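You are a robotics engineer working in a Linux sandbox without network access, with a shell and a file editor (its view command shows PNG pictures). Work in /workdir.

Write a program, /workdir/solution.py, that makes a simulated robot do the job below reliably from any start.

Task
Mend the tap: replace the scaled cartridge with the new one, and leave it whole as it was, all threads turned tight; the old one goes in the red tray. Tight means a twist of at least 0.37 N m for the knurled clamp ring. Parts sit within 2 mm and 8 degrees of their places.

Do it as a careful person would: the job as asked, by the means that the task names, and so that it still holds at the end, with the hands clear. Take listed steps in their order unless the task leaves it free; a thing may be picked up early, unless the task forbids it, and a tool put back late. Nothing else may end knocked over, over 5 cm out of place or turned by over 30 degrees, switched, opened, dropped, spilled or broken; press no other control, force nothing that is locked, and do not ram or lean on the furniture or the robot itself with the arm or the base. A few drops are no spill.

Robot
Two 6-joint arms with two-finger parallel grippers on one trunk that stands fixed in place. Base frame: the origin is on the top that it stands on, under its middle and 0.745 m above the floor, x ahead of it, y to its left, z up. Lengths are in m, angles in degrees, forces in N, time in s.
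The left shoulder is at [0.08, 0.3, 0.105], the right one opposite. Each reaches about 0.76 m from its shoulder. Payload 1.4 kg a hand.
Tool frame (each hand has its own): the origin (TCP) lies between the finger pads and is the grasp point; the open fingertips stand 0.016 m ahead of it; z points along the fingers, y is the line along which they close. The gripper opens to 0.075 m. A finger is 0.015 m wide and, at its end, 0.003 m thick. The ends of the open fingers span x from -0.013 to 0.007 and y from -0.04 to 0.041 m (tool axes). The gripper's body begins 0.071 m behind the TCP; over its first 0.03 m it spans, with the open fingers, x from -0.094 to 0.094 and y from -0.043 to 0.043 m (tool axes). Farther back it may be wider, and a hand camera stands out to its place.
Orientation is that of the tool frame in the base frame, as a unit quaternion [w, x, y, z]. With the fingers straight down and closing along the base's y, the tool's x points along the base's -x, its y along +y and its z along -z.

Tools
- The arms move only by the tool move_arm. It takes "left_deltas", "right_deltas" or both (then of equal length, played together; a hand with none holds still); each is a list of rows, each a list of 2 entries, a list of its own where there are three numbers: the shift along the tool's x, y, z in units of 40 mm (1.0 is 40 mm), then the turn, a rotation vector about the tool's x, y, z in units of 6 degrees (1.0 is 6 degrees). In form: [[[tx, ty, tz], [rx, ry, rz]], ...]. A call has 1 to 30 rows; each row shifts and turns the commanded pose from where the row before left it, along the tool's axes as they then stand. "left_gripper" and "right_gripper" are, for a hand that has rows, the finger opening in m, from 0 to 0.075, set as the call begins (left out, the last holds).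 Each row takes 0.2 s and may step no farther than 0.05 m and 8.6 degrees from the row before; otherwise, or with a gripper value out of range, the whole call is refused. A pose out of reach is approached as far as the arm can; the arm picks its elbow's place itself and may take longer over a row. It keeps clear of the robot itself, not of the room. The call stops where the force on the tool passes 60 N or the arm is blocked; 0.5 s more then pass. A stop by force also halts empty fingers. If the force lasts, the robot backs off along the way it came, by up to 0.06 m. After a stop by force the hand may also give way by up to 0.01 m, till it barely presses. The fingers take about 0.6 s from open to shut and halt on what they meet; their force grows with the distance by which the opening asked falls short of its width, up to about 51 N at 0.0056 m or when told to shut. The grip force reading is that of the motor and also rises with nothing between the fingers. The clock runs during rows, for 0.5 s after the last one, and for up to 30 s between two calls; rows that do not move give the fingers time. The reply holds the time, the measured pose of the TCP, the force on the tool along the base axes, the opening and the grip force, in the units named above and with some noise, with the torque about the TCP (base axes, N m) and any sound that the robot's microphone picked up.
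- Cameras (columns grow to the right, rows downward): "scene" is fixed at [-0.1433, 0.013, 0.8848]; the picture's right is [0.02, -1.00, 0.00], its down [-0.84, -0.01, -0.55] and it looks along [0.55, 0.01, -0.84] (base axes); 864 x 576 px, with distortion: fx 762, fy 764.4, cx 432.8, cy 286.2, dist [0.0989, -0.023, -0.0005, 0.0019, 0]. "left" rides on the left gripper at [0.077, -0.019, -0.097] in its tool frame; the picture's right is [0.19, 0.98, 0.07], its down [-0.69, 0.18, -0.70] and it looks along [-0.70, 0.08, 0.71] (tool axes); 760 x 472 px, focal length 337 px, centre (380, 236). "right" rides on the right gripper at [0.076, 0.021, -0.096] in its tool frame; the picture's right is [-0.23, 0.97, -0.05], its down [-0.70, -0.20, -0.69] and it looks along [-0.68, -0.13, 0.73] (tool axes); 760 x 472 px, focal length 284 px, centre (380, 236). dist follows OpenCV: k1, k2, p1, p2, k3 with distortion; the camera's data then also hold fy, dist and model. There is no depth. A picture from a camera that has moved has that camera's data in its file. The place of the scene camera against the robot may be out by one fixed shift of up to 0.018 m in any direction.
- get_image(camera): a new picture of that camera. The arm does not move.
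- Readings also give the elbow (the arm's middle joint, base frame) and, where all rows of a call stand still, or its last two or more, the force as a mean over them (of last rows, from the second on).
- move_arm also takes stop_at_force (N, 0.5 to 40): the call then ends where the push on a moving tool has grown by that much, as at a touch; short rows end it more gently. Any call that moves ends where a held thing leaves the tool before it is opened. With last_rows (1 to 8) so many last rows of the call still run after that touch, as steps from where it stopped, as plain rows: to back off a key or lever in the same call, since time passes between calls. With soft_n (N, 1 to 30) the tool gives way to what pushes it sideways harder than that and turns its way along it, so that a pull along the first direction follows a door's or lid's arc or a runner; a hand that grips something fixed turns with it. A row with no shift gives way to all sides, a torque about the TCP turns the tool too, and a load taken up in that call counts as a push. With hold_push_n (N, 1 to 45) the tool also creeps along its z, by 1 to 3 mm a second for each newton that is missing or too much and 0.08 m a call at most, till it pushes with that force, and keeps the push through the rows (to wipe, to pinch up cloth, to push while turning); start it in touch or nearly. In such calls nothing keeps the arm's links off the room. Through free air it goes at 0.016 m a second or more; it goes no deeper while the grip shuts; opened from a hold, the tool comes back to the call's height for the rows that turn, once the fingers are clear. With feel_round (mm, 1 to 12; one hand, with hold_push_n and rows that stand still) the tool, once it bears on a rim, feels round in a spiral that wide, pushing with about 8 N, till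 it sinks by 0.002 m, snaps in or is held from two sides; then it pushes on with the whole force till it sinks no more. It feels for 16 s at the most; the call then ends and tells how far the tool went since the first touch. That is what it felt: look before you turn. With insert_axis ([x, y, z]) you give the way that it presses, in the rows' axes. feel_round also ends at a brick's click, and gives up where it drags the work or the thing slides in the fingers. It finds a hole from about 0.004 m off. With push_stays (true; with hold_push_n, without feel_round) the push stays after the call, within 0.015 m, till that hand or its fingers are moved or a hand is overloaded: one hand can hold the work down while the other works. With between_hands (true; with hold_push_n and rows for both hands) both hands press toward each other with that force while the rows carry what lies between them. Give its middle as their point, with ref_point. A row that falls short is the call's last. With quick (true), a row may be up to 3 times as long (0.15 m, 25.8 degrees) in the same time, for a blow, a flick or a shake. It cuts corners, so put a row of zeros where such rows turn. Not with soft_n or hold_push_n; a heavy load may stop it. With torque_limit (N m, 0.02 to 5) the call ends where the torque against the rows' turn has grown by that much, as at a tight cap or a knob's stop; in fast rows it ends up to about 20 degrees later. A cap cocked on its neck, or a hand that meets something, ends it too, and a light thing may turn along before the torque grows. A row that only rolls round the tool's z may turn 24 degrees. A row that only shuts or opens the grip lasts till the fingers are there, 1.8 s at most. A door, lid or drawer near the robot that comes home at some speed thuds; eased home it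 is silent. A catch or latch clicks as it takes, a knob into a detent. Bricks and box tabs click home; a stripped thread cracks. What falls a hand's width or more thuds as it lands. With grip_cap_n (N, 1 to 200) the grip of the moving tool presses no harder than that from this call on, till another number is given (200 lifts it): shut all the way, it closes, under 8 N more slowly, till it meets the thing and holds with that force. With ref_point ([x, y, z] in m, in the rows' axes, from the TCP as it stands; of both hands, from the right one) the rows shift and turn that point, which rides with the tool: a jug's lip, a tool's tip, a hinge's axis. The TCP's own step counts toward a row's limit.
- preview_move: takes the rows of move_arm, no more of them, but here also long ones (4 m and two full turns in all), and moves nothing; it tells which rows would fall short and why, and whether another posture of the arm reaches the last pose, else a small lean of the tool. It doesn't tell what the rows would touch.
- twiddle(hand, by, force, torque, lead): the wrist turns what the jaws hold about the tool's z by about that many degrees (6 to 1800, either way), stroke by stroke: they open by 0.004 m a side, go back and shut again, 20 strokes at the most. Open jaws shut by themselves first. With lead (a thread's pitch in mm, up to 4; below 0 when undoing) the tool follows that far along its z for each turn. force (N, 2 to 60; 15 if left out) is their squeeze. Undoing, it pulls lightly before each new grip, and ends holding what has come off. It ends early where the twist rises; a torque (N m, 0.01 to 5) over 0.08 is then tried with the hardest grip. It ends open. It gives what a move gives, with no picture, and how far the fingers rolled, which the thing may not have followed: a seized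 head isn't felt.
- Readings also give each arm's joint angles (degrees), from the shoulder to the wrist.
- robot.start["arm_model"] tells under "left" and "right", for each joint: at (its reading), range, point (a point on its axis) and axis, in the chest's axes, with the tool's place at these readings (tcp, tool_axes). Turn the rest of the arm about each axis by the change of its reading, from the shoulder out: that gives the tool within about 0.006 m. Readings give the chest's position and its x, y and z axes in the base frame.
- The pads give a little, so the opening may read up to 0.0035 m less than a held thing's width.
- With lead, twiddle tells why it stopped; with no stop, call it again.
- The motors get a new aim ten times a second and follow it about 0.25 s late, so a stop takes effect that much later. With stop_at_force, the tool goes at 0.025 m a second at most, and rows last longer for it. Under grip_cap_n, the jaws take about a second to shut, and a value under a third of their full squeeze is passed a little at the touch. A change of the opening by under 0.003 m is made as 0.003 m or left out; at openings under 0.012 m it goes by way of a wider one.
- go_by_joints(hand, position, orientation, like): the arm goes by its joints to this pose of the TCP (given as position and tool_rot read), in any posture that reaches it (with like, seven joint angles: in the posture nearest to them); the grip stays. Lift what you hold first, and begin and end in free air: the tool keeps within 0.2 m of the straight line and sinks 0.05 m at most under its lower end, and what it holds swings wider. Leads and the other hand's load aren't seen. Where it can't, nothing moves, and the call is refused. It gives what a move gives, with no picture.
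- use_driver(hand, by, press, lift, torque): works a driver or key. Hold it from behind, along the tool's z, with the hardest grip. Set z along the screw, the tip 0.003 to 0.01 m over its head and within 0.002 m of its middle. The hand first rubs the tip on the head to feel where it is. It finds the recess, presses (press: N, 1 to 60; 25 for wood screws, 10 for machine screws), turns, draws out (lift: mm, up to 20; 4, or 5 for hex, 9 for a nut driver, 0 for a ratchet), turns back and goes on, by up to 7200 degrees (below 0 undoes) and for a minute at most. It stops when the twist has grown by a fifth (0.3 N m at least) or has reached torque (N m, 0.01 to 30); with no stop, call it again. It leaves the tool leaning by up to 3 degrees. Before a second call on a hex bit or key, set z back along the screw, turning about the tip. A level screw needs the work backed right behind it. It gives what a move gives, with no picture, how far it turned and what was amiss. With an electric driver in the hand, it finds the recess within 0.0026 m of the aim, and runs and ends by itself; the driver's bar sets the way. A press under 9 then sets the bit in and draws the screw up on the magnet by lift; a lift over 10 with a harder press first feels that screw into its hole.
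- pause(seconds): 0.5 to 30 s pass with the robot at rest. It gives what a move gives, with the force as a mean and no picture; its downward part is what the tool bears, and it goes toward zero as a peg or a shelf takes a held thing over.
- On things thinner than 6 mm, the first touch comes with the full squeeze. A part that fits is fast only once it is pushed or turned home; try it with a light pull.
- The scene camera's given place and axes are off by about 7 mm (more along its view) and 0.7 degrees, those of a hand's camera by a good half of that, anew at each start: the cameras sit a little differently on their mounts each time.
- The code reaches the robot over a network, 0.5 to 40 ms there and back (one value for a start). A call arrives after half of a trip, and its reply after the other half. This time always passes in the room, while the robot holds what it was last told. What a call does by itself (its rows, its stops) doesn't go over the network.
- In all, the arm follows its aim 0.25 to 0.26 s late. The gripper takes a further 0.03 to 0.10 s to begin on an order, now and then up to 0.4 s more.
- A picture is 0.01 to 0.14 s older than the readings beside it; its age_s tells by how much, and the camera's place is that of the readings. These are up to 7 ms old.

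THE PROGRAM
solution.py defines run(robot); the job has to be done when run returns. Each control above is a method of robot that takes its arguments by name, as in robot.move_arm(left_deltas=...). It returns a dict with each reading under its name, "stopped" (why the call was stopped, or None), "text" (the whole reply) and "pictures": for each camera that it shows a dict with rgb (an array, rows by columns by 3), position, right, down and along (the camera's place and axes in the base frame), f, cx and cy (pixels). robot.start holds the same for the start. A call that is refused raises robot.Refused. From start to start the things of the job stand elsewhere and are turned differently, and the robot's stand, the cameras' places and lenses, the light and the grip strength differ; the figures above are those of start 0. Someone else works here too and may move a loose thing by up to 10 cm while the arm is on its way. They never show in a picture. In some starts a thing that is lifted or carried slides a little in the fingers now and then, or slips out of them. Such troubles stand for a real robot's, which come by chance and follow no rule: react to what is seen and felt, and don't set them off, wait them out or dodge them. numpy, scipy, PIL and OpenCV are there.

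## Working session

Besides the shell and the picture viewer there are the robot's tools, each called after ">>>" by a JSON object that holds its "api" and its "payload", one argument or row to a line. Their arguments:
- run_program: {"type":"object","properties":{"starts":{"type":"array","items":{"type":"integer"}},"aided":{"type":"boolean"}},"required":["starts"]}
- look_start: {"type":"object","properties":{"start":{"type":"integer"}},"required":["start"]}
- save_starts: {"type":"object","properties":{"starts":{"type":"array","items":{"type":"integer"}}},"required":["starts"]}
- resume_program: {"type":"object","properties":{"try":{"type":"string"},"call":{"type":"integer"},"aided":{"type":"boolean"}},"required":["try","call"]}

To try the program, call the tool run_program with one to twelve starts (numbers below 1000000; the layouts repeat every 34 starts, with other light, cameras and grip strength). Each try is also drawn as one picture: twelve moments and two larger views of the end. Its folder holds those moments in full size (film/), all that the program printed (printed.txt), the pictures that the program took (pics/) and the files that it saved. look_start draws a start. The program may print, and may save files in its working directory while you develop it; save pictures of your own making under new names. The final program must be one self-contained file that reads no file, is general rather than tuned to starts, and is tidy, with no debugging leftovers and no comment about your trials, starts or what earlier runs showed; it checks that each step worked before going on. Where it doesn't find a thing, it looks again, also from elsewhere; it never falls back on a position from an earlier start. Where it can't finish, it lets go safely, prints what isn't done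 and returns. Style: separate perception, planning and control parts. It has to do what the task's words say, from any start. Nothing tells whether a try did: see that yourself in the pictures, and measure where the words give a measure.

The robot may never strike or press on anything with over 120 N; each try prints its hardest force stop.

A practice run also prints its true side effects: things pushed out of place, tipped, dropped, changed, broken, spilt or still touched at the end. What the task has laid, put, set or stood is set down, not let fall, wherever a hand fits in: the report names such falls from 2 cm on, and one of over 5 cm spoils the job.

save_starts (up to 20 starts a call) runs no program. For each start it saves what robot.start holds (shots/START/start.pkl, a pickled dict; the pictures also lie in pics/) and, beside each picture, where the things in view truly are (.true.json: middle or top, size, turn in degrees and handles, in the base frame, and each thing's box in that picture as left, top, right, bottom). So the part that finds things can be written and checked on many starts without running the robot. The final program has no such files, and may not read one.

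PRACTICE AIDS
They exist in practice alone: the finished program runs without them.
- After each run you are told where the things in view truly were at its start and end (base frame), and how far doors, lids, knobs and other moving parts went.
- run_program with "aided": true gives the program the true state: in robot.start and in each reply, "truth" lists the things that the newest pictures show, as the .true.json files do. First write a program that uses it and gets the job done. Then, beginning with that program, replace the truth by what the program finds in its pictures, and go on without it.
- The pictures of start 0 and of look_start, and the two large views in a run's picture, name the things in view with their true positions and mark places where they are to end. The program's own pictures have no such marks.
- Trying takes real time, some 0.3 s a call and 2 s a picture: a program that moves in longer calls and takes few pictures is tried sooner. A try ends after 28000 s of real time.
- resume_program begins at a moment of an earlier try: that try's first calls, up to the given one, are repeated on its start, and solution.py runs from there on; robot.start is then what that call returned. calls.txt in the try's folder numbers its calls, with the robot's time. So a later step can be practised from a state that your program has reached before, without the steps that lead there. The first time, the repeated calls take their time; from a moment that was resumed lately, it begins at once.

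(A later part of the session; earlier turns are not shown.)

```bash
cd /workdir && cat src/j_job.py
```

```text
# ======================================================================================
# The job
# ======================================================================================

class Missing(Trouble):
    """A thing is not where it was believed to be."""

    def __init__(self, thing):
        super().__init__("the " + thing.name + " is not where it was")
        self.thing = thing


class Job:
    HOLD_FORCE, PULL_FORCE, TIGHT = 22.0, 36.0, 0.6

    def __init__(self, robot):
        self.robot, self.world = robot, World(robot.start)
        self.plan, self.tap = Planner(self.world), self.world.tap
        self.arms = self.left, self.right = [Arm(robot, self.world, hand) for hand in self.world.hands]
        self.helping = None

    # ---- looking ----

    def view(self, name):
        return View(self.world, name, self.robot.get_image(camera=name)["pictures"][name])

    def look(self, arm, *needed, also=()):
        """Takes a picture with a hand's camera and follows things in it; the needed ones must be there."""
        view = self.view(arm.side)
        for thing in needed:
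            if view.follow(thing) is False:
                raise Missing(thing)
        for thing in filter(self.world.known, also):
            view.follow(thing)
        return view

    def spot(self, thing, views, near, radius):
        """Searches pictures for a thing, and tells whether it was found."""
        for view in views:
            sureness, place = view.search(thing, near, radius)
            if sureness > 0.42:
                self.world.stand(thing, place, doubt((20, 20, 0.7), (0.2, 0.2, 6)))
                if view.follow(thing):
                    return True
                thing.lose()
        return False

    def seek(self, thing, near, radius):
        """Looks for a thing, from more and more places."""
        middle = np.array([0.32, 0.1, 0.0])
        outlooks = [(None, near)] + [(arm, point) for point in (near, middle + [0, 0.2, 0], middle - [0, 0.2, 0])
                                     for arm in self.arms]
        for arm, point in outlooks:
            if arm:
                self.clear_view()
                try:
                    self.travel(arm, self.plan.viewpoint(arm.hand, point * [1, 1, 0], 0.4, (12, 24), [thing]))
                except Trouble:
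                    continue
            if self.spot(thing, map(self.view, ["scene"] + ([arm.side] if arm else [])), near, radius):
                return
        raise Trouble("the " + thing.name + " cannot be found")

    def survey(self):
        world = self.world
        for arm in self.arms:
            View(world, arm.side, self.robot.start["pictures"][arm.side]).check_mount()
        first = View(world, "scene", self.robot.start["pictures"]["scene"])
        middle = np.array([0.32, 0.1, 0.0])
        for thing in (world.tap, world.red_tray, world.new):
            self.spot(thing, [first], middle, 1.0)
        self.clear_view()
        for thing in (world.tap, world.red_tray, world.new):
            if not world.known(thing):
                self.seek(thing, middle, 1.0)
        self.seek(world.grey_tray, world.new.position, 0.2)
        world.new.lose()
        self.seek(world.new, world.new.position, 0.15)
        for arm in self.arms:
            self.travel(arm, self.plan.viewpoint(arm.hand, self.tap.position + UP * 0.07, 0.32, (12, 24, 36),
                                                 self.plan.on_tap()))
            view = self.view(arm.side)
            view.check_mount()
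            if not view.follow(self.tap):
                raise Missing(self.tap)
            for thing in (world.new, world.grey_tray, world.red_tray):
                view.follow(thing)

    def find_key(self, part):
        """Finds which way the lug of a standing cartridge points, looking from as many sides as that takes."""
        headings, used = np.arange(0, 360, 4) * DEG, []
        scores = np.zeros(len(headings))
        for _ in range(4):
            target = self.plan.viewpoint(self.world.left, part.position + UP * 0.035, 0.19, ignore=[part],
                                         directions=lambda a: sum((6 * np.exp(-2 * wrap(a - b) ** 2) for b in used), 0 * a))
            used.append(bearing(-target[:3, 0]))
            self.travel(self.left, target, OPEN)
            scores += self.look(self.left, part).key_scores(part, headings)
            best = headings[np.argmax(scores)]
            part.pose = part.pose @ turn(z=best - heading(part.place))
            part.loosen(doubt(0, (0, 0, 2)))
            if scores.max() - scores[np.abs(wrap(headings - best)) > 25 * DEG].max() > 12:
                return

    # ---- moving about ----

    def travel(self, arm, target, opening=None):
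        arm.move(self.plan.route(arm.hand, target, opening), FAST, opening=opening)

    def stop_helping(self):
        if self.helping == "holding":
            self.helping = None
            self.right.relax()
            self.right.slide(raised(self.world.right.place, 0.015) @ shift(z=-0.05))
        self.helping = None

    def clear_view(self):
        self.stop_helping()
        for arm in (self.right, self.left):
            if length(self.plan.rest(arm.hand)[:3, 3] - arm.hand.position) > 0.03:
                self.travel(arm, self.plan.rest(arm.hand))

    def hold_tap(self):
        """The right hand presses the tap's plate to the table, and stays so."""
        if self.helping == "holding":
            return
        arm = self.right
        spot = inverse(self.tap.place) @ self.plan.hold(arm.hand)
        self.travel(arm, raised(self.tap.place @ spot, 0.02) @ shift(z=-0.07), 0.0)
        self.look(arm, self.tap)
        arm.slide(raised(self.tap.place @ spot, 0.008) @ shift(z=-0.008))
        self.look(arm, self.tap)
        self.helping = "holding"
        if not arm.touch_down(self.tap.place @ spot, 13 * MM):
            raise Missing(self.tap)
        arm.bear([arm.hand.joints], up=-self.HOLD_FORCE)

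    def watch_tap(self):
        """The right hand looks at the top of the tap, across the left camera's line of sight."""
        if self.helping != "watching":
            self.stop_helping()
            along = bearing(self.tap.position - self.world.left.chain.foot)
            self.travel(self.right, self.plan.viewpoint(self.world.right, self.tap.position + UP * 0.11, 0.28, (34, 42),
                                                        self.plan.on_tap(), lambda a: 2 * np.cos(a - along) ** 2), OPEN)
            self.helping = "watching"

    # ---- handling a part ----

    def close_on(self, arm, part):
        """Shuts the fingers, which draw the part to their middle and square it up."""
        arm.fingers(0.0)
        if not arm.holds(part):
            arm.fingers(part.model.width + 0.02)
            raise Trouble("the fingers did not get hold of the " + part.name)
        held = part.within(arm.hand)
        direction = bearing(-inverse(held)[:3, 0])
        if len(part.model.directions) == 4:
            direction -= wrap(direction, np.pi / 2)
        middle = apply(held, UP * (part.model.tips + 8 * MM)) * [1, 0, 1]
        held = (pose(middle) @ inverse(leaning(direction, np.arctan2(-held[0, 2], -held[2, 2])))
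                @ shift(z=-part.model.tips - 8 * MM))
        part.attach(arm.hand, held, doubt((0.8, 0.15, 0.8), (0.4, 1.2, 0.4), inverse(held)) + doubt(0, (0, 0, 1.5)))

    def grasp(self, arm, part, grip):
        guide = self.tap if part.seated else part
        self.travel(arm, lookout(part.place @ grip), OPEN)
        self.look(arm, guide)
        arm.settle(lookout(part.place @ grip), 6 * MM)
        arm.slide(raised(part.place @ grip, 16 * MM), opening=part.model.width + 0.025)
        self.look(arm, guide)
        arm.slide(part.place @ grip)
        arm.settle(part.place @ grip, 1.5 * MM)
        self.close_on(arm, part)

    def set_down(self, arm, part, place, guide):
        """Stands a held part at a place, which is kept in its relation to a guiding thing."""
        world, spot = self.world, inverse(guide.place) @ place

        def target():
            there = guide.place @ spot
            return shift(*there[:2, 3], world.floor(there[:3, 3])) @ turn(z=heading(there)) @ inverse(part.pose)

        self.travel(arm, raised(target(), 45 * MM))
        self.look(arm, guide, also=[part])
        arm.slide(raised(target(), 7 * MM))
        if not arm.touch_down(target()):
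            raise Trouble("nothing was felt under the " + part.name)
        there = shift(*part.position[:2], world.floor(part.position)) @ turn(z=heading(part.place))
        world.stand(part, there, doubt((1, 1, 0.5), (0.2, 0.2, 2)), inherited=(1, 1, 0, 0, 0, 1))
        arm.fingers(part.model.width + 0.02)
        arm.slide(raised(arm.hand.place, 22 * MM))
        arm.slide(raised(arm.hand.place, 23 * MM, 25 * MM))
        self.look(arm, part)

    def park(self, arm, part):
        self.set_down(arm, part, self.plan.parking(arm.hand, part), self.world.grey_tray)

    def rise_of(self, part):
        return part.within(self.tap)[2, 3] - part.model.seat

    # ---- taking apart ----

    def pull_off(self, part):
        """Pulls straight up, a little harder whenever the part does not come."""
        arm, start, force, risen = self.left, self.world.left.place, 4.0, 0.0
        while risen < part.model.travel + 3 * MM:
            if force > self.PULL_FORCE:
                arm.relax()
                self.world.seat(part)
                arm.fingers(part.model.width + 0.02)
                raise Trouble("the " + part.name + " does not come off")
            arm.bear(arm.line(raised(start, risen)), up=force)
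            before, risen = risen, arm.hand.position[2] - start[2, 3]
            force += 3.0 if risen < before + 3 * MM else 0.0
        arm.slide(raised(start, max(risen, part.model.lift + 15 * MM)))
        self.look(arm, self.tap, also=[part])

    def ring_grip(self, direction, lean, rise):
        return self.tap.place @ shift(z=RING.seat + rise) @ RING.grip(direction, lean)

    def ring_arc(self, first, last, lean, rise, end_rise):
        shares = np.linspace(0, 1, 25)[1:]
        return self.left.through([self.ring_grip(first + s * (last - first), lean, rise + s * (end_rise - rise))
                                  for s in shares])

    def reach_ring(self, direction, lean, rise):
        self.travel(self.left, lookout(self.ring_grip(direction, lean, rise)), OPEN)
        self.look(self.left, self.tap)
        self.left.slide(self.ring_grip(direction, lean, rise + 10 * MM))

    def grip_ring(self, before, direction, lean, rise, force=200):
        """Swings the open hand round the ring and grips it anew."""
        arm = self.left
        arm.move(self.ring_arc(before, direction, lean, rise + 3 * MM, rise), FAST)
        self.look(arm, self.tap, also=[self.world.ring])
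        arm.settle(self.ring_grip(direction, lean, rise), 1.5 * MM)
        arm.fingers(0.0, force)
        if not arm.holds(self.world.ring):
            arm.fingers(OPEN)
            raise Trouble("the fingers did not get hold of the clamp ring")

    def unscrew_ring(self):
        arm, ring = self.left, self.world.ring
        lean, low, high = self.plan.stroke()
        direction, rise = (low + high) / 2, self.rise_of(ring)
        self.reach_ring(direction, lean, rise)
        for _ in range(int(6 * 2 * np.pi / (high - low))):
            ring.attach(self.tap, shift(z=RING.seat + rise), doubt((0.2, 0.2, 1), 0.3))
            self.grip_ring(direction, low, lean, rise)
            after = min(rise + (high - low) * THREAD_LEAD, THREAD_LENGTH)
            arm.bear(self.ring_arc(low, high, lean, rise, after), pace=FAST)
            direction, rise, start = high, after, arm.hand.place
            if rise > 0.6 * THREAD_LENGTH:
                arm.bear(arm.line(raised(start, 5 * MM)), up=2.5)
                if arm.hand.position[2] > start[2, 3] + 4.5 * MM:
                    held = inverse(RING.grip(high, lean))
                    ring.attach(arm.hand, held, doubt((0.8, 0.15, 1.2), (0.4, 1.2, 0.4), inverse(held)))
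                    arm.move(self.ring_arc(high, (low + high) / 2, lean, rise + 12 * MM, RING.lift + 12 * MM), FAST)
                    self.look(arm, self.tap, also=[ring])
                    return
                arm.relax()
            arm.fingers(RING.width + 0.018)
        raise Trouble("the clamp ring does not come off")

    def take_off(self, part):
        if part.parent is self.tap:
            self.hold_tap()
            if part is self.world.ring:
                self.unscrew_ring()
            else:
                self.grasp(self.left, part, self.plan.grip_to_remove(part))
                self.pull_off(part)
        if part.parent is self.world.left and part is not self.world.old:
            self.park(self.left, part)

    def discard(self, part):
        tray = self.world.red_tray
        self.stop_helping()
        self.travel(self.right, self.plan.rest(self.world.right), OPEN)
        place = cheapest(*self.plan.tray_spots(self.world.left, part, inverse(part.pose)), "reach the red tray")
        self.set_down(self.left, part, place, tray)
        if self.world.inside(tray, part.position) < 0.02:
            raise Trouble("the old cartridge is not in the red tray")

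    # ---- putting together ----

    def fetch(self, part):
        """Picks a part up so that it can go on the tap, and tells how it is to be turned there."""
        for _ in range(3):
            if part.parent is not self.world.left:
                if part is self.world.new:
                    self.find_key(part)
                self.grasp(self.left, part, self.plan.grip_to_fit(part))
                self.left.slide(raised(self.world.left.place, 25 * MM))
            angle = self.plan.fitting_turn(part)
            if angle is not None:
                return angle
            self.park(self.left, part)
        raise Trouble("the " + part.name + " cannot be held so that it fits")

    def look_from_both_sides(self, part):
        self.look(self.left, self.tap, also=[part])
        self.look(self.right, also=[self.tap, part])

    def over_seat(self, part, angle, rise, aside=np.eye(4)):
        """The tool's pose with a held part so far above its seat."""
        return self.tap.place @ shift(z=part.model.seat + rise) @ turn(z=angle) @ aside @ inverse(part.pose)

    def line_up(self, part, angle):
        """Brings a held part over its seat, just short of where it begins to fit."""
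        arm, model = self.left, part.model
        self.travel(arm, self.over_seat(part, angle, model.lift + 14 * MM))
        self.look_from_both_sides(part)
        arm.settle(self.over_seat(part, angle, model.lift + 10 * MM), 4 * MM)
        for _ in range(3):
            arm.slide(self.over_seat(part, angle, model.travel + 4 * MM))
            self.look_from_both_sides(part)
            if length(part.within(self.tap)[:2, 3]) < 2 * MM:
                break
        arm.settle(self.over_seat(part, angle, model.travel + 3 * MM), 0.6 * MM)

    def start_on(self, part, angle):
        """Lowers a part until it has begun to fit. If it lands on a rim, it is tipped and drawn over the rim."""
        arm, rim = self.left, part.model.travel
        arm.bear(arm.line(self.over_seat(part, angle, rim - 3 * MM, TEST_OFFSET())), up=-2.5, pace=SLOW)
        tip = (-5 if part is self.world.new else 5) * DEG
        for side in np.array([45, 225, 135]) * DEG:
            if self.rise_of(part) < rim - 2.2 * MM:
                return

            def tipped(rise, offset, share):
                return self.over_seat(part, angle, rim + rise * MM,
                                      turn(z=side) @ shift(offset * MM) @ turn(y=share * tip) @ turn(z=-side))

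            arm.move(arm.line(tipped(4, 0, 0), tipped(4, 3, 1)), SLOW)
            arm.bear(arm.line(tipped(-1, 3, 1)), up=-3.0, pace=SLOW)
            arm.bear(arm.line(tipped(-1, -4, 1), tipped(-2, -3.5, 0), tipped(-3, 0, 0)), up=-3.0, pace=CREEP)

    def push_home(self, part, hardest):
        """Pushes straight down, harder whenever the part does not go on."""
        arm, start, first, force = self.left, self.world.left.place, self.rise_of(part), 4.0
        while force <= hardest:
            before = self.rise_of(part)
            arm.bear(arm.line(raised(start, max(before - 5 * MM, 0) - first)), up=-force, pace=(0.008, 3 * DEG))
            force += 4.0 if self.rise_of(part) > before - 3 * MM else 0.0
        arm.relax()

    def let_go_on_tap(self, part):
        part.attach(self.tap, part.within(self.tap), doubt((0.7, 0.7, 2), 1.5))
        self.left.fingers(part.model.width + 0.02)
        self.back_off(part)

    def back_off(self, part):
        self.left.slide(raised(self.world.left.place, 22 * MM))
        self.left.slide(raised(self.world.left.place, 15 * MM, 25 * MM), opening=OPEN)
        self.look_from_both_sides(part)

    def confirm_seated(self, part):
        there = part.within(self.tap)
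        if (self.rise_of(part) > 1.3 * MM or length(there[:2, 3]) > 1.5 * MM or tilt(there) > 4 * DEG
                or (part.model.period and abs(heading(there)) > 6 * DEG)):
            raise Trouble("the " + part.name + " does not sit in its place")
        self.world.seat(part)

    def tighten_ring(self, before, direction, lean):
        """Twists the ring with the hardest grip, a little more each time. Tells whether it stood the twist."""
        arm, twists = self.left, []
        self.grip_ring(before, direction, lean, 0)
        for step in np.arange(1, 11) * 2.2 * DEG:
            arm.bear(arm.line(self.ring_grip(direction - step, lean, 0)))
            twists.append(-arm.twist())
            if twists[-1] > self.TIGHT or (len(twists) > 3 and max(twists) < 0.15):
                break
        arm.relax()
        arm.fingers(RING.width + 0.018)
        return max(twists) > 0.75 * self.TIGHT

    def screw_on_ring(self):
        """Runs the ring down with a grip so light that it slips when the ring is home, then tightens it."""
        arm, ring = self.left, self.world.ring
        self.hold_tap()
        lean, low, high = self.plan.stroke()
        direction, rise = (low + high) / 2, min(self.rise_of(ring), THREAD_LENGTH)
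        self.reach_ring(direction, lean, rise)
        for _ in range(int(6 * 2 * np.pi / (high - low))):
            self.grip_ring(direction, high, lean, rise, 16)
            after = max(rise - (high - low) * THREAD_LEAD, 0)
            arm.bear([arm.hand.joints], up=-1.0)
            arm.bear(self.ring_arc(high, low, lean, rise, after), pace=FAST)
            direction, rise, snug = low, after, arm.twist() < -0.17
            arm.fingers(RING.width + 0.018)
            ring.attach(self.tap, shift(z=RING.seat + rise), doubt((0.2, 0.2, 1), 0.3))
            if snug or not rise:
                direction = (low + high) / 2
                if self.tighten_ring(low, direction, lean):
                    return self.back_off(ring)
        raise Trouble("the clamp ring does not get tight")

    def put_on(self, part, hardest):
        angle = self.fetch(part)
        self.watch_tap()
        self.line_up(part, angle)
        self.start_on(part, angle)
        self.push_home(part, hardest)
        self.let_go_on_tap(part)
        if part is self.world.ring:
            self.screw_on_ring()
        self.confirm_seated(part)

    # ---- the whole job ----

    def steps(self):
        world = self.world
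        return [("find the tap, the trays and the new cartridge", self.survey),
                ("take off the lever", self.take_off, world.lever),
                ("take off the dome", self.take_off, world.dome),
                ("unscrew the clamp ring", self.take_off, world.ring),
                ("pull out the old cartridge", self.take_off, world.old),
                ("put the old cartridge in the red tray", self.discard, world.old),
                ("fit the new cartridge", self.put_on, world.new, 32),
                ("screw the clamp ring tight", self.put_on, world.ring, 4),
                ("put on the dome", self.put_on, world.dome, 16),
                ("put on the lever", self.put_on, world.lever, 36)]

    def attempt(self, action, *arguments):
        action(*arguments)

    def withdraw(self):
        self.clear_view()


def run(robot):
    job = Job(robot)
    steps = job.steps()
    try:
        while steps:
            job.attempt(*steps[0][1:])
            steps.pop(0)
        print("The tap is mended.")
    except (Trouble, robot.Refused) as trouble:
        print("Stopped:", trouble)
        print("Not done:", "; ".join(step[0] for step in steps))
    job.withdraw()
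```

```bash
cd /workdir && cat src/i_control.py src/h_plan.py
```

```text
# ======================================================================================
# Control of one arm, whose joints are springs with friction
# ======================================================================================

FAST, NEAR, SLOW, CREEP = (0.042, 8.2 * DEG), (0.016, 6 * DEG), (0.004, 2 * DEG), (0.001, 1 * DEG)


class Dropped(Trouble):
    """What the hand held has left it."""


class Arm:
    """Moves an arm along joint readings. A pace is the longest shift and turn of one row."""
    STIFFNESS = np.array([80.0, 80.0, 80.0, 30.0, 30.0, 10.0])
    FRICTION = np.array([0.1, 0.24, 0.27, 0.22, 0.1, 0.15]) * DEG

    def __init__(self, robot, world, hand):
        self.robot, self.world, self.hand, self.side, self.chain = robot, world, hand, hand.side, hand.chain
        self.aim, self.sag, self.way = hand.joints, np.zeros(6), np.zeros(6)
        self.reply = robot.start

    def take(self, reply):
        self.reply = reply
        for hand in self.world.hands:
            hand.read(reply)

    def holds(self, part):
        return abs(self.hand.opening - part.model.width) < 3 * MM and self.reply[self.side + "_finger_force"] > 3

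    def regain(self):
        """After a stop it is not known what the arm is told, so it is told to stay where it is."""
        self.aim = self.hand.joints
        try:
            self.take(self.robot.go_by_joints(hand=self.side, position=list(self.reply[self.side + "_position"]),
                                              orientation=list(self.reply[self.side + "_tool_rot"]),
                                              like=list(self.reply[self.side + "_joint angles"])))
        except self.robot.Refused:
            pass

    def send(self, aims, opening=None, **options):
        """Plays one row to each aim."""
        poses = self.chain.forward(np.vstack([self.aim, aims]))
        rows = [[(step[:3] / 0.04).tolist(), (step[3:] / (6 * DEG)).tolist()]
                for step in np.round(as_six(inverse(poses[:-1]) @ poses[1:]), 9)]
        if opening is not None:
            options[self.side + "_gripper"] = float(np.clip(opening, 0, OPEN))
        for first in range(0, len(rows), 30):
            self.take(self.robot.move_arm(**{self.side + "_deltas": rows[first:first + 30]}, **options))
            self.aim = aims[:first + 30][-1]
            problem = self.reply["stopped"] or ("out of reach" in self.reply["text"] and "a pose was out of reach")
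            if problem:
                self.regain()
            held = self.world.held_by(self.hand)
            if held and self.hand.opening < held.model.width - 5 * MM:
                held.lose()
                raise Dropped("the " + held.name + " slipped out of the fingers")
            if problem:
                raise Trouble(str(problem))

    def follow(self, way, lead, pace, **options):
        """Goes along joint readings, with an aim that leads them by so much at the end."""
        way = np.vstack([self.hand.joints, way])

        def rows_needed(joints):
            poses = self.chain.forward(joints)
            steps = as_six(inverse(poses[:-1]) @ poses[1:])
            return np.r_[0, np.cumsum(np.maximum(length(steps[:, :3]) / pace[0], length(steps[:, 3:]) / pace[1]) + 1e-9)]

        share = rows_needed(way)[:, None] / rows_needed(way)[-1]
        aims = np.clip(way + (1 - share) * (self.aim - way[0]) + share * lead,
                       self.chain.low + 0.3 * DEG, self.chain.high - 0.3 * DEG)
        aims[0] = self.aim
        gone = rows_needed(aims)
        speeds = np.ones(1) if gone[-1] < 0.6 else np.r_[0.7, np.ones(int(np.ceil(max(gone[-1] - 1.1, 0)))), 0.45]
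        marks = np.cumsum(speeds) / speeds.sum() * gone[-1]
        self.send(np.array([np.interp(marks, gone, column) for column in aims.T]).T, **options)

    def through(self, targets):
        """The joint readings for a run of true tool poses."""
        joints, short = self.hand.readings_for(targets, self.hand.joints)
        if short.max() > 1 * MM or self.chain.margin(joints[-1]) < -1 * DEG:
            raise Trouble("a pose is out of reach")
        return joints

    def line(self, *targets):
        """The joint readings along straight lines from where the tool is through the targets."""
        return self.through([blend(A, B, share) for A, B in zip((self.hand.place, *targets), targets)
                             for share in np.linspace(0.1, 1, 10)])

    def lead_for(self, way):
        """By how much the aim has to lead so that friction stops each joint at the end of the way."""
        gaps = way[-1] - np.vstack([self.hand.joints, way])
        for joint, column in enumerate(gaps.T):
            clear = column[np.abs(column) > min(0.5 * DEG, np.abs(column).max() * 0.9)]
            if len(clear) and abs(clear[-1]) > 0.04 * DEG:
                self.way[joint] = np.sign(clear[-1])
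        return self.sag + self.way * self.FRICTION

    def move(self, way, pace, **options):
        """Moves through free air, and learns from where the arm comes to rest."""
        self.follow(way, self.lead_for(way), pace, **options)
        self.sag = np.clip(self.sag + 0.3 * np.clip(way[-1] - self.hand.joints, -0.5 * DEG, 0.5 * DEG), -DEG, DEG)

    def slide(self, target, pace=NEAR, **options):
        self.move(self.line(target), pace, **options)

    def settle(self, target, tolerance, tries=2):
        """Corrects the hand's place until it is within the tolerance sideways, and twice that in height."""
        for _ in range(tries):
            if length((target[:3, 3] - self.hand.position) * [1, 1, 0.5]) < tolerance:
                return
            self.slide(target)

    def bear(self, way, up=0.0, twist=0.0, pace=NEAR, **options):
        """Goes along joint readings and ends up pressing upward (N) and twisting about the vertical (N m)."""
        slopes = self.chain.slopes(way[-1] + self.hand.offsets)[1]
        self.follow(way, self.lead_for(way) + (slopes[2] * up + slopes[5] * twist) / self.STIFFNESS, pace, **options)

    def twist(self):
        """The torque about the vertical that the hand puts on what it holds."""
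        return -self.reply[self.side + "_wrist_torque"][2]

    def relax(self):
        self.follow([self.hand.joints], self.sag, FAST)

    def fingers(self, opening, force=200):
        self.send([self.aim], opening, grip_cap_n=force)

    def touch_down(self, target, deepest=20 * MM):
        """Lowers the hand to a pose, and on below it, until something stops it. Tells whether something did."""
        for depth in np.arange(4 * MM, deepest, 4 * MM):
            self.bear(self.line(raised(target, -depth)), pace=SLOW)
            if self.hand.position[2] > target[2, 3] - depth + 2.5 * MM:
                return True
        return False


# ======================================================================================
# Planning: where to grip, to look and to put things down, and how to get there
# ======================================================================================

MAST = Lathe([(0, 0), (55, 0), (55, 900), (0, 900)])


def raised(T, height, back=0.0):
    """A tool pose lifted, and drawn back toward the side of its camera."""
    T = np.array(T)
    T[..., :3, 3] += unit(T[..., :3, 0] * [1, 1, 0]) * back + UP * height
    return T


def lookout(grip):
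    """From where the hand's camera sees what is to be gripped."""
    return raised(grip, 45 * MM, 25 * MM)


def cheapest(options, costs, purpose):
    best = int(np.argmin(costs))
    if not np.isfinite(costs[best]):
        raise Trouble("no reachable pose to " + purpose)
    return options[best]


class Planner:
    LEAN = 22 * DEG

    def __init__(self, world):
        self.world = world

    def gap(self, points, ignore=()):
        """How far points are from the things that no hand holds."""
        gaps = MAST.distance(points)
        for thing in self.world.things:
            if self.world.known(thing) and thing not in ignore and thing.parent not in self.world.hands:
                for solid in thing.model.bulk:
                    gaps = np.minimum(gaps, solid.distance(apply(inverse(thing.place @ solid.frame), points)))
        return gaps

    def clearance(self, hand, joints, opening=None, ignore=(), travelling=False):
        """How near an arm comes to anything in each posture. In travel its load and fingertips count in full."""
        held = self.world.held_by(hand)
        load = apply(held.pose, held.model.hull) if held and travelling else np.zeros((0, 3))
        middles, radii = hand.balls(joints, opening, load=load)
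        trunk, wrist = len(hand.bulk.trunk), hand.bulk.first_of_hand - 2

        def between(first, first_radii, second, second_radii):
            return (length(first[:, :, None] - second[:, None]) - first_radii[:, None] - second_radii).min((1, 2))

        other_middles, other_radii = next(other for other in self.world.hands if other is not hand).balls()
        as_read = hand.balls(joints - hand.offsets, opening, load=load)[0]
        above = middles[..., 2] - radii - self.world.table.position[2] - Tray.FLOOR
        return np.min([(self.gap(middles[:, trunk:], ignore) - radii[trunk:]).min(1),
                       above[:, trunk:][:, travelling | (radii[trunk:] > 5 * MM)].min(1),
                       between(middles[:, trunk:], radii[trunk:], other_middles[None], other_radii) - 12 * MM,
                       2 * (between(as_read[:, :trunk], radii[:trunk], as_read[:, wrist:], radii[wrist:]) - 11 * MM)], 0)

    def cost(self, hand, targets, opening=None, ignore=()):
        """How awkward each tool pose is; infinite where it cannot be taken."""
        joints, short = hand.readings_for(targets)
        margin = np.minimum(hand.chain.margin(joints), (joints[:, 2] - hand.chain.low[2]) / 3 - 3 * DEG)
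        costs = np.full(len(joints), np.inf)
        fine = np.flatnonzero((short < 0.3 * MM) & (margin > 2 * DEG))
        if len(fine):
            clearance = self.clearance(hand, joints[fine], opening, ignore)
            costs[fine] = (2 * np.maximum(1 - margin[fine] / (10 * DEG), 0) ** 2 + 0.2 * joints[fine, 5] ** 2
                           + np.where(clearance > 2 * MM, 4 * np.maximum(1 - clearance / (25 * MM), 0) ** 2, np.inf))
        return costs.reshape(np.shape(targets)[:-2])

    def route(self, hand, target, opening=None):
        """Joint readings along a clear way to a tool pose."""
        (goal,), (short,) = hand.readings_for(target)
        if short > 1 * MM or hand.chain.margin(goal) < 0:
            raise Trouble("a pose is out of reach")

        def detour(joints, height, inward):
            T = hand.chain.forward(joints)
            away = (T[:3, 3] - hand.chain.foot) * [1, 1, 0]
            T = pose(UP * height + unit(away) * np.clip(0.27 - length(away), -inward, inward)) @ T
            return hand.chain.solve(T, joints, 2 * DEG, 0.03)[0][0] if height or inward else joints

        def rated(corners):
            way = np.vstack([np.linspace(a, b, int(np.abs(b - a).max() / (4 * DEG)) + 2)
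                             for a, b in zip(corners, corners[1:])])
            gone = np.r_[0, np.cumsum(np.abs(np.diff(way, axis=0)) @ [0.3, 0.2, 0.2, 0.1, 0.1, 0.08])]
            clearance = self.clearance(hand, way, opening, travelling=True)
            wanted = np.min([clearance[0] + 0.15 * gone, clearance[-1] + 0.15 * (gone[-1] - gone), 0 * gone + 0.028], 0)
            return np.max(wanted - clearance), gone[-1], way

        heights = (0, 0.04, 0.09, 0.15)
        ways = [rated([hand.joints, goal])]
        for first, last, inward in sorted(itertools.product(heights, heights, (0, 0.1)), key=sum)[1:]:
            if ways[-1][0] < 4 * MM:
                break
            ways.append(rated([hand.joints, detour(hand.joints, first, inward), detour(goal, last, inward), goal]))
        return min(ways, key=lambda way: max(way[0], 4 * MM) + 0.01 * way[1])[2]

    def rest(self, hand, outward=20 * DEG):
        """A raised pose, turned away from the other arm."""
        direction = outward * np.sign(hand.chain.foot[1])
        return pose(hand.chain.foot) @ turn(z=direction) @ shift(0.25, 0, 0.2) @ leaning(0, self.LEAN)

    def viewpoint(self, hand, point, distance, leans=(0, 12, 24), ignore=(), directions=lambda angle: 0 * angle):
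        """A tool pose whose camera sees a point past the fingertips. directions gives a cost for each direction."""
        ray = np.array([-np.sin(22 * DEG), 0, np.cos(22 * DEG)])
        angles, leans, shares = (np.array(list(itertools.product(range(0, 360, 15), leans, (1, 0.8)))) * [DEG, DEG, 1]).T
        options = np.array([pose(point) @ leaning(angle, lean) @ pose(-hand.camera.pose[:3, 3] - share * distance * ray)
                            for angle, lean, share in zip(angles, leans, shares)])
        sights = point - (options[:, None, :3, :3] @ ray) * np.linspace(0.03, distance, 10)[:, None]
        blocked = np.clip(1 - self.gap(sights, ignore).min(1) / 0.02, 0, 2)
        return cheapest(options, self.cost(hand, options, OPEN) + 3 * blocked + directions(angles) - 4 * shares,
                        "look from")

    def hold(self, hand):
        """Where the shut fingers press on the tap's plate, rolled so that the hand stays low."""
        tap = self.world.tap
        outward = bearing(tap.position - hand.chain.foot)
        other = bearing(tap.position - self.world.left.chain.foot)
        choices = np.array(list(itertools.product(range(-40, 41, 10), (46, 52), (90, -90)))) * DEG
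        options = [pose(tap.position + UP * PLATE_TOP) @ turn(z=outward + aside) @ shift(-41 * MM) @ leaning(0, lean)
                   @ turn(z=roll) @ inverse(FINGERTIP) for aside, lean, roll in choices]
        costs = self.cost(hand, [T @ shift(z=-25 * MM) for T in options], 0.0)
        costs += self.cost(hand, options, 0.0, self.world.members(tap)) + 2 * np.cos(outward + choices[:, 0] - other)
        return cheapest(options, costs + 3 * choices[:, 0] ** 2 - 4 * choices[:, 1] - 0.3 * choices[:, 2], "hold the tap")

    def on_tap(self):
        return [thing for thing in self.world.things if self.world.tap in (thing, thing.parent)]

    def cost_on_tap(self, part, grips):
        """What it costs the left hand to slide a part on or off the tap with each of the grips."""
        seated = self.world.tap.place @ shift(z=part.model.seat) @ np.array(grips)
        return sum(self.cost(self.world.left, shift(z=height) @ seated, part.model.width + 0.02, self.on_tap())
                   for height in (0, part.model.lift + 12 * MM))

    def cost_to_pick(self, hand, part, grips):
        targets = part.place @ np.array(grips)
        ignore = self.on_tap() if part.parent is self.world.tap else [part]
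        opening = min(part.model.width + 0.02, OPEN)
        return (self.cost(hand, targets, opening, ignore)
                + 0.5 * self.cost(hand, lookout(targets), OPEN, ignore))

    def grips(self, part, leans):
        """The grips of a part by lean and direction, and a cost for leaning otherwise than usual."""
        leans = np.array(leans) * DEG
        grips = np.array([[part.model.grip(direction, lean) for direction in part.model.directions] for lean in leans])
        return grips, 6 * (leans[:, None] - self.LEAN) ** 2

    def grip_to_remove(self, part):
        grips, costs = self.grips(part, (22, 30, 38, 45))
        costs = costs + self.cost_on_tap(part, grips) + self.cost_to_pick(self.world.left, part, grips)
        if part is self.world.old:
            costs += [[min(self.tray_spots(self.world.left, part, row[0])[1].min(), 8)] for row in grips]
        return cheapest(grips.reshape(-1, 4, 4), costs.ravel(), "grip the " + part.name)

    def grip_to_fit(self, part):
        """A grip for a standing part, if possible one with which it can go on the tap."""
        grips, costs = self.grips(part, (-2, 6, 14, 22, 30))
        later = self.cost_on_tap(part, grips)
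        if not part.model.period:
            later = later.min(1, keepdims=True)
        costs = costs + np.minimum(later, 12) + self.cost_to_pick(self.world.left, part, grips)
        return cheapest(grips.reshape(-1, 4, 4), costs.ravel(), "grip the " + part.name)

    def fitting_turn(self, part):
        """By how much a held part is best turned against the tap, or None if it cannot go on as it is held."""
        angles = [0.0] if part.model.period else part.model.directions
        costs = self.cost_on_tap(part, [turn(z=angle) @ inverse(part.pose) for angle in angles])
        return angles[np.argmin(costs)] if np.isfinite(costs.min()) else None

    def stroke(self, longest=170 * DEG):
        """The lean, and the lowest and highest direction, between which the left hand can turn the ring."""
        ring, hand, step = self.world.ring, self.world.left, 5 * DEG
        ahead = bearing(-apply(inverse(self.world.tap.place), hand.chain.foot))
        angles = ahead + np.arange(-19, 20) * step
        options = []
        for lean in (16 * DEG, self.LEAN, 28 * DEG):
            grips = np.array([ring.model.grip(angle, lean) for angle in angles])
            costs = self.cost(hand, self.world.tap.place @ shift(z=ring.model.seat + 10 * MM) @ grips, OPEN,
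                              self.on_tap())
            for first, last in itertools.combinations(range(len(angles)), 2):
                if 5 <= last - first <= round(longest / step):
                    options.append((costs[first:last + 1].max() - 0.12 * (last - first) + abs(lean - 18 * DEG),
                                    lean, angles[first], angles[last]))
        return cheapest(options, [option[0] for option in options], "turn the ring")[1:]

    def spots(self, hand, part, grip, positions, position_costs):
        """Upright poses of a part at the given positions, and what each costs with that grip."""
        positions = np.c_[positions[:, :2], self.world.floor(positions)]
        rim = length(part.model.hull[part.model.hull[:, 2] < 5 * MM, :2]).max()
        room = np.minimum(*(self.gap(positions + UP * height, [part]) for height in (0.005, 0.06))) - rim
        costs = position_costs + np.where(room > 8 * MM, 3 * np.maximum(1 - room / 0.035, 0) ** 2, np.inf)
        chosen = np.argsort(costs)[:70]
        places = np.array([[pose(p) @ turn(z=angle) for angle in np.arange(18) * 20 * DEG] for p in positions[chosen]])
        costs = costs[chosen, None] + self.cost(hand, places @ grip, min(part.model.width + 0.025, OPEN), [part])
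        places, costs = places.reshape(-1, 4, 4), costs.ravel()
        best = np.argsort(costs)[:150]
        places, costs = places[best], costs[best]
        room = self.gap(np.array([apply(T, part.model.hull) for T in places]), [part]).min(1)
        costs += np.where(room > 5 * MM, 3 * np.maximum(1 - room / 0.025, 0) ** 2, np.inf)
        return places, costs + 0.5 * self.cost(hand, lookout(places @ grip), OPEN, [part])

    def grid_in(self, tray, step):
        x, y = (np.arange(-(half // step), half // step + 1) * step for half in tray.model.half)
        return apply(tray.place, [(a, b, 0) for a in x for b in y])

    def tray_spots(self, hand, part, grip):
        tray = self.world.red_tray
        positions = self.grid_in(tray, 12 * MM)
        return self.spots(hand, part, grip, positions, 10 * length(positions - tray.position))

    def parking(self, hand, part):
        """Where to stand a held part until it is needed."""
        positions = self.grid_in(self.world.grey_tray, 14 * MM)
        reach = length((positions - hand.chain.foot)[:, :2])
        places, costs = self.spots(hand, part, inverse(part.pose), positions, ((reach - 0.27) / 0.08) ** 2)
        if part.model.period:
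            costs -= 1.5 * (places[:, :2, 1] * unit((places[:, :3, 3] - hand.chain.foot)[:, :2])).sum(1)
        return cheapest(places, costs, "put the " + part.name + " down")
```

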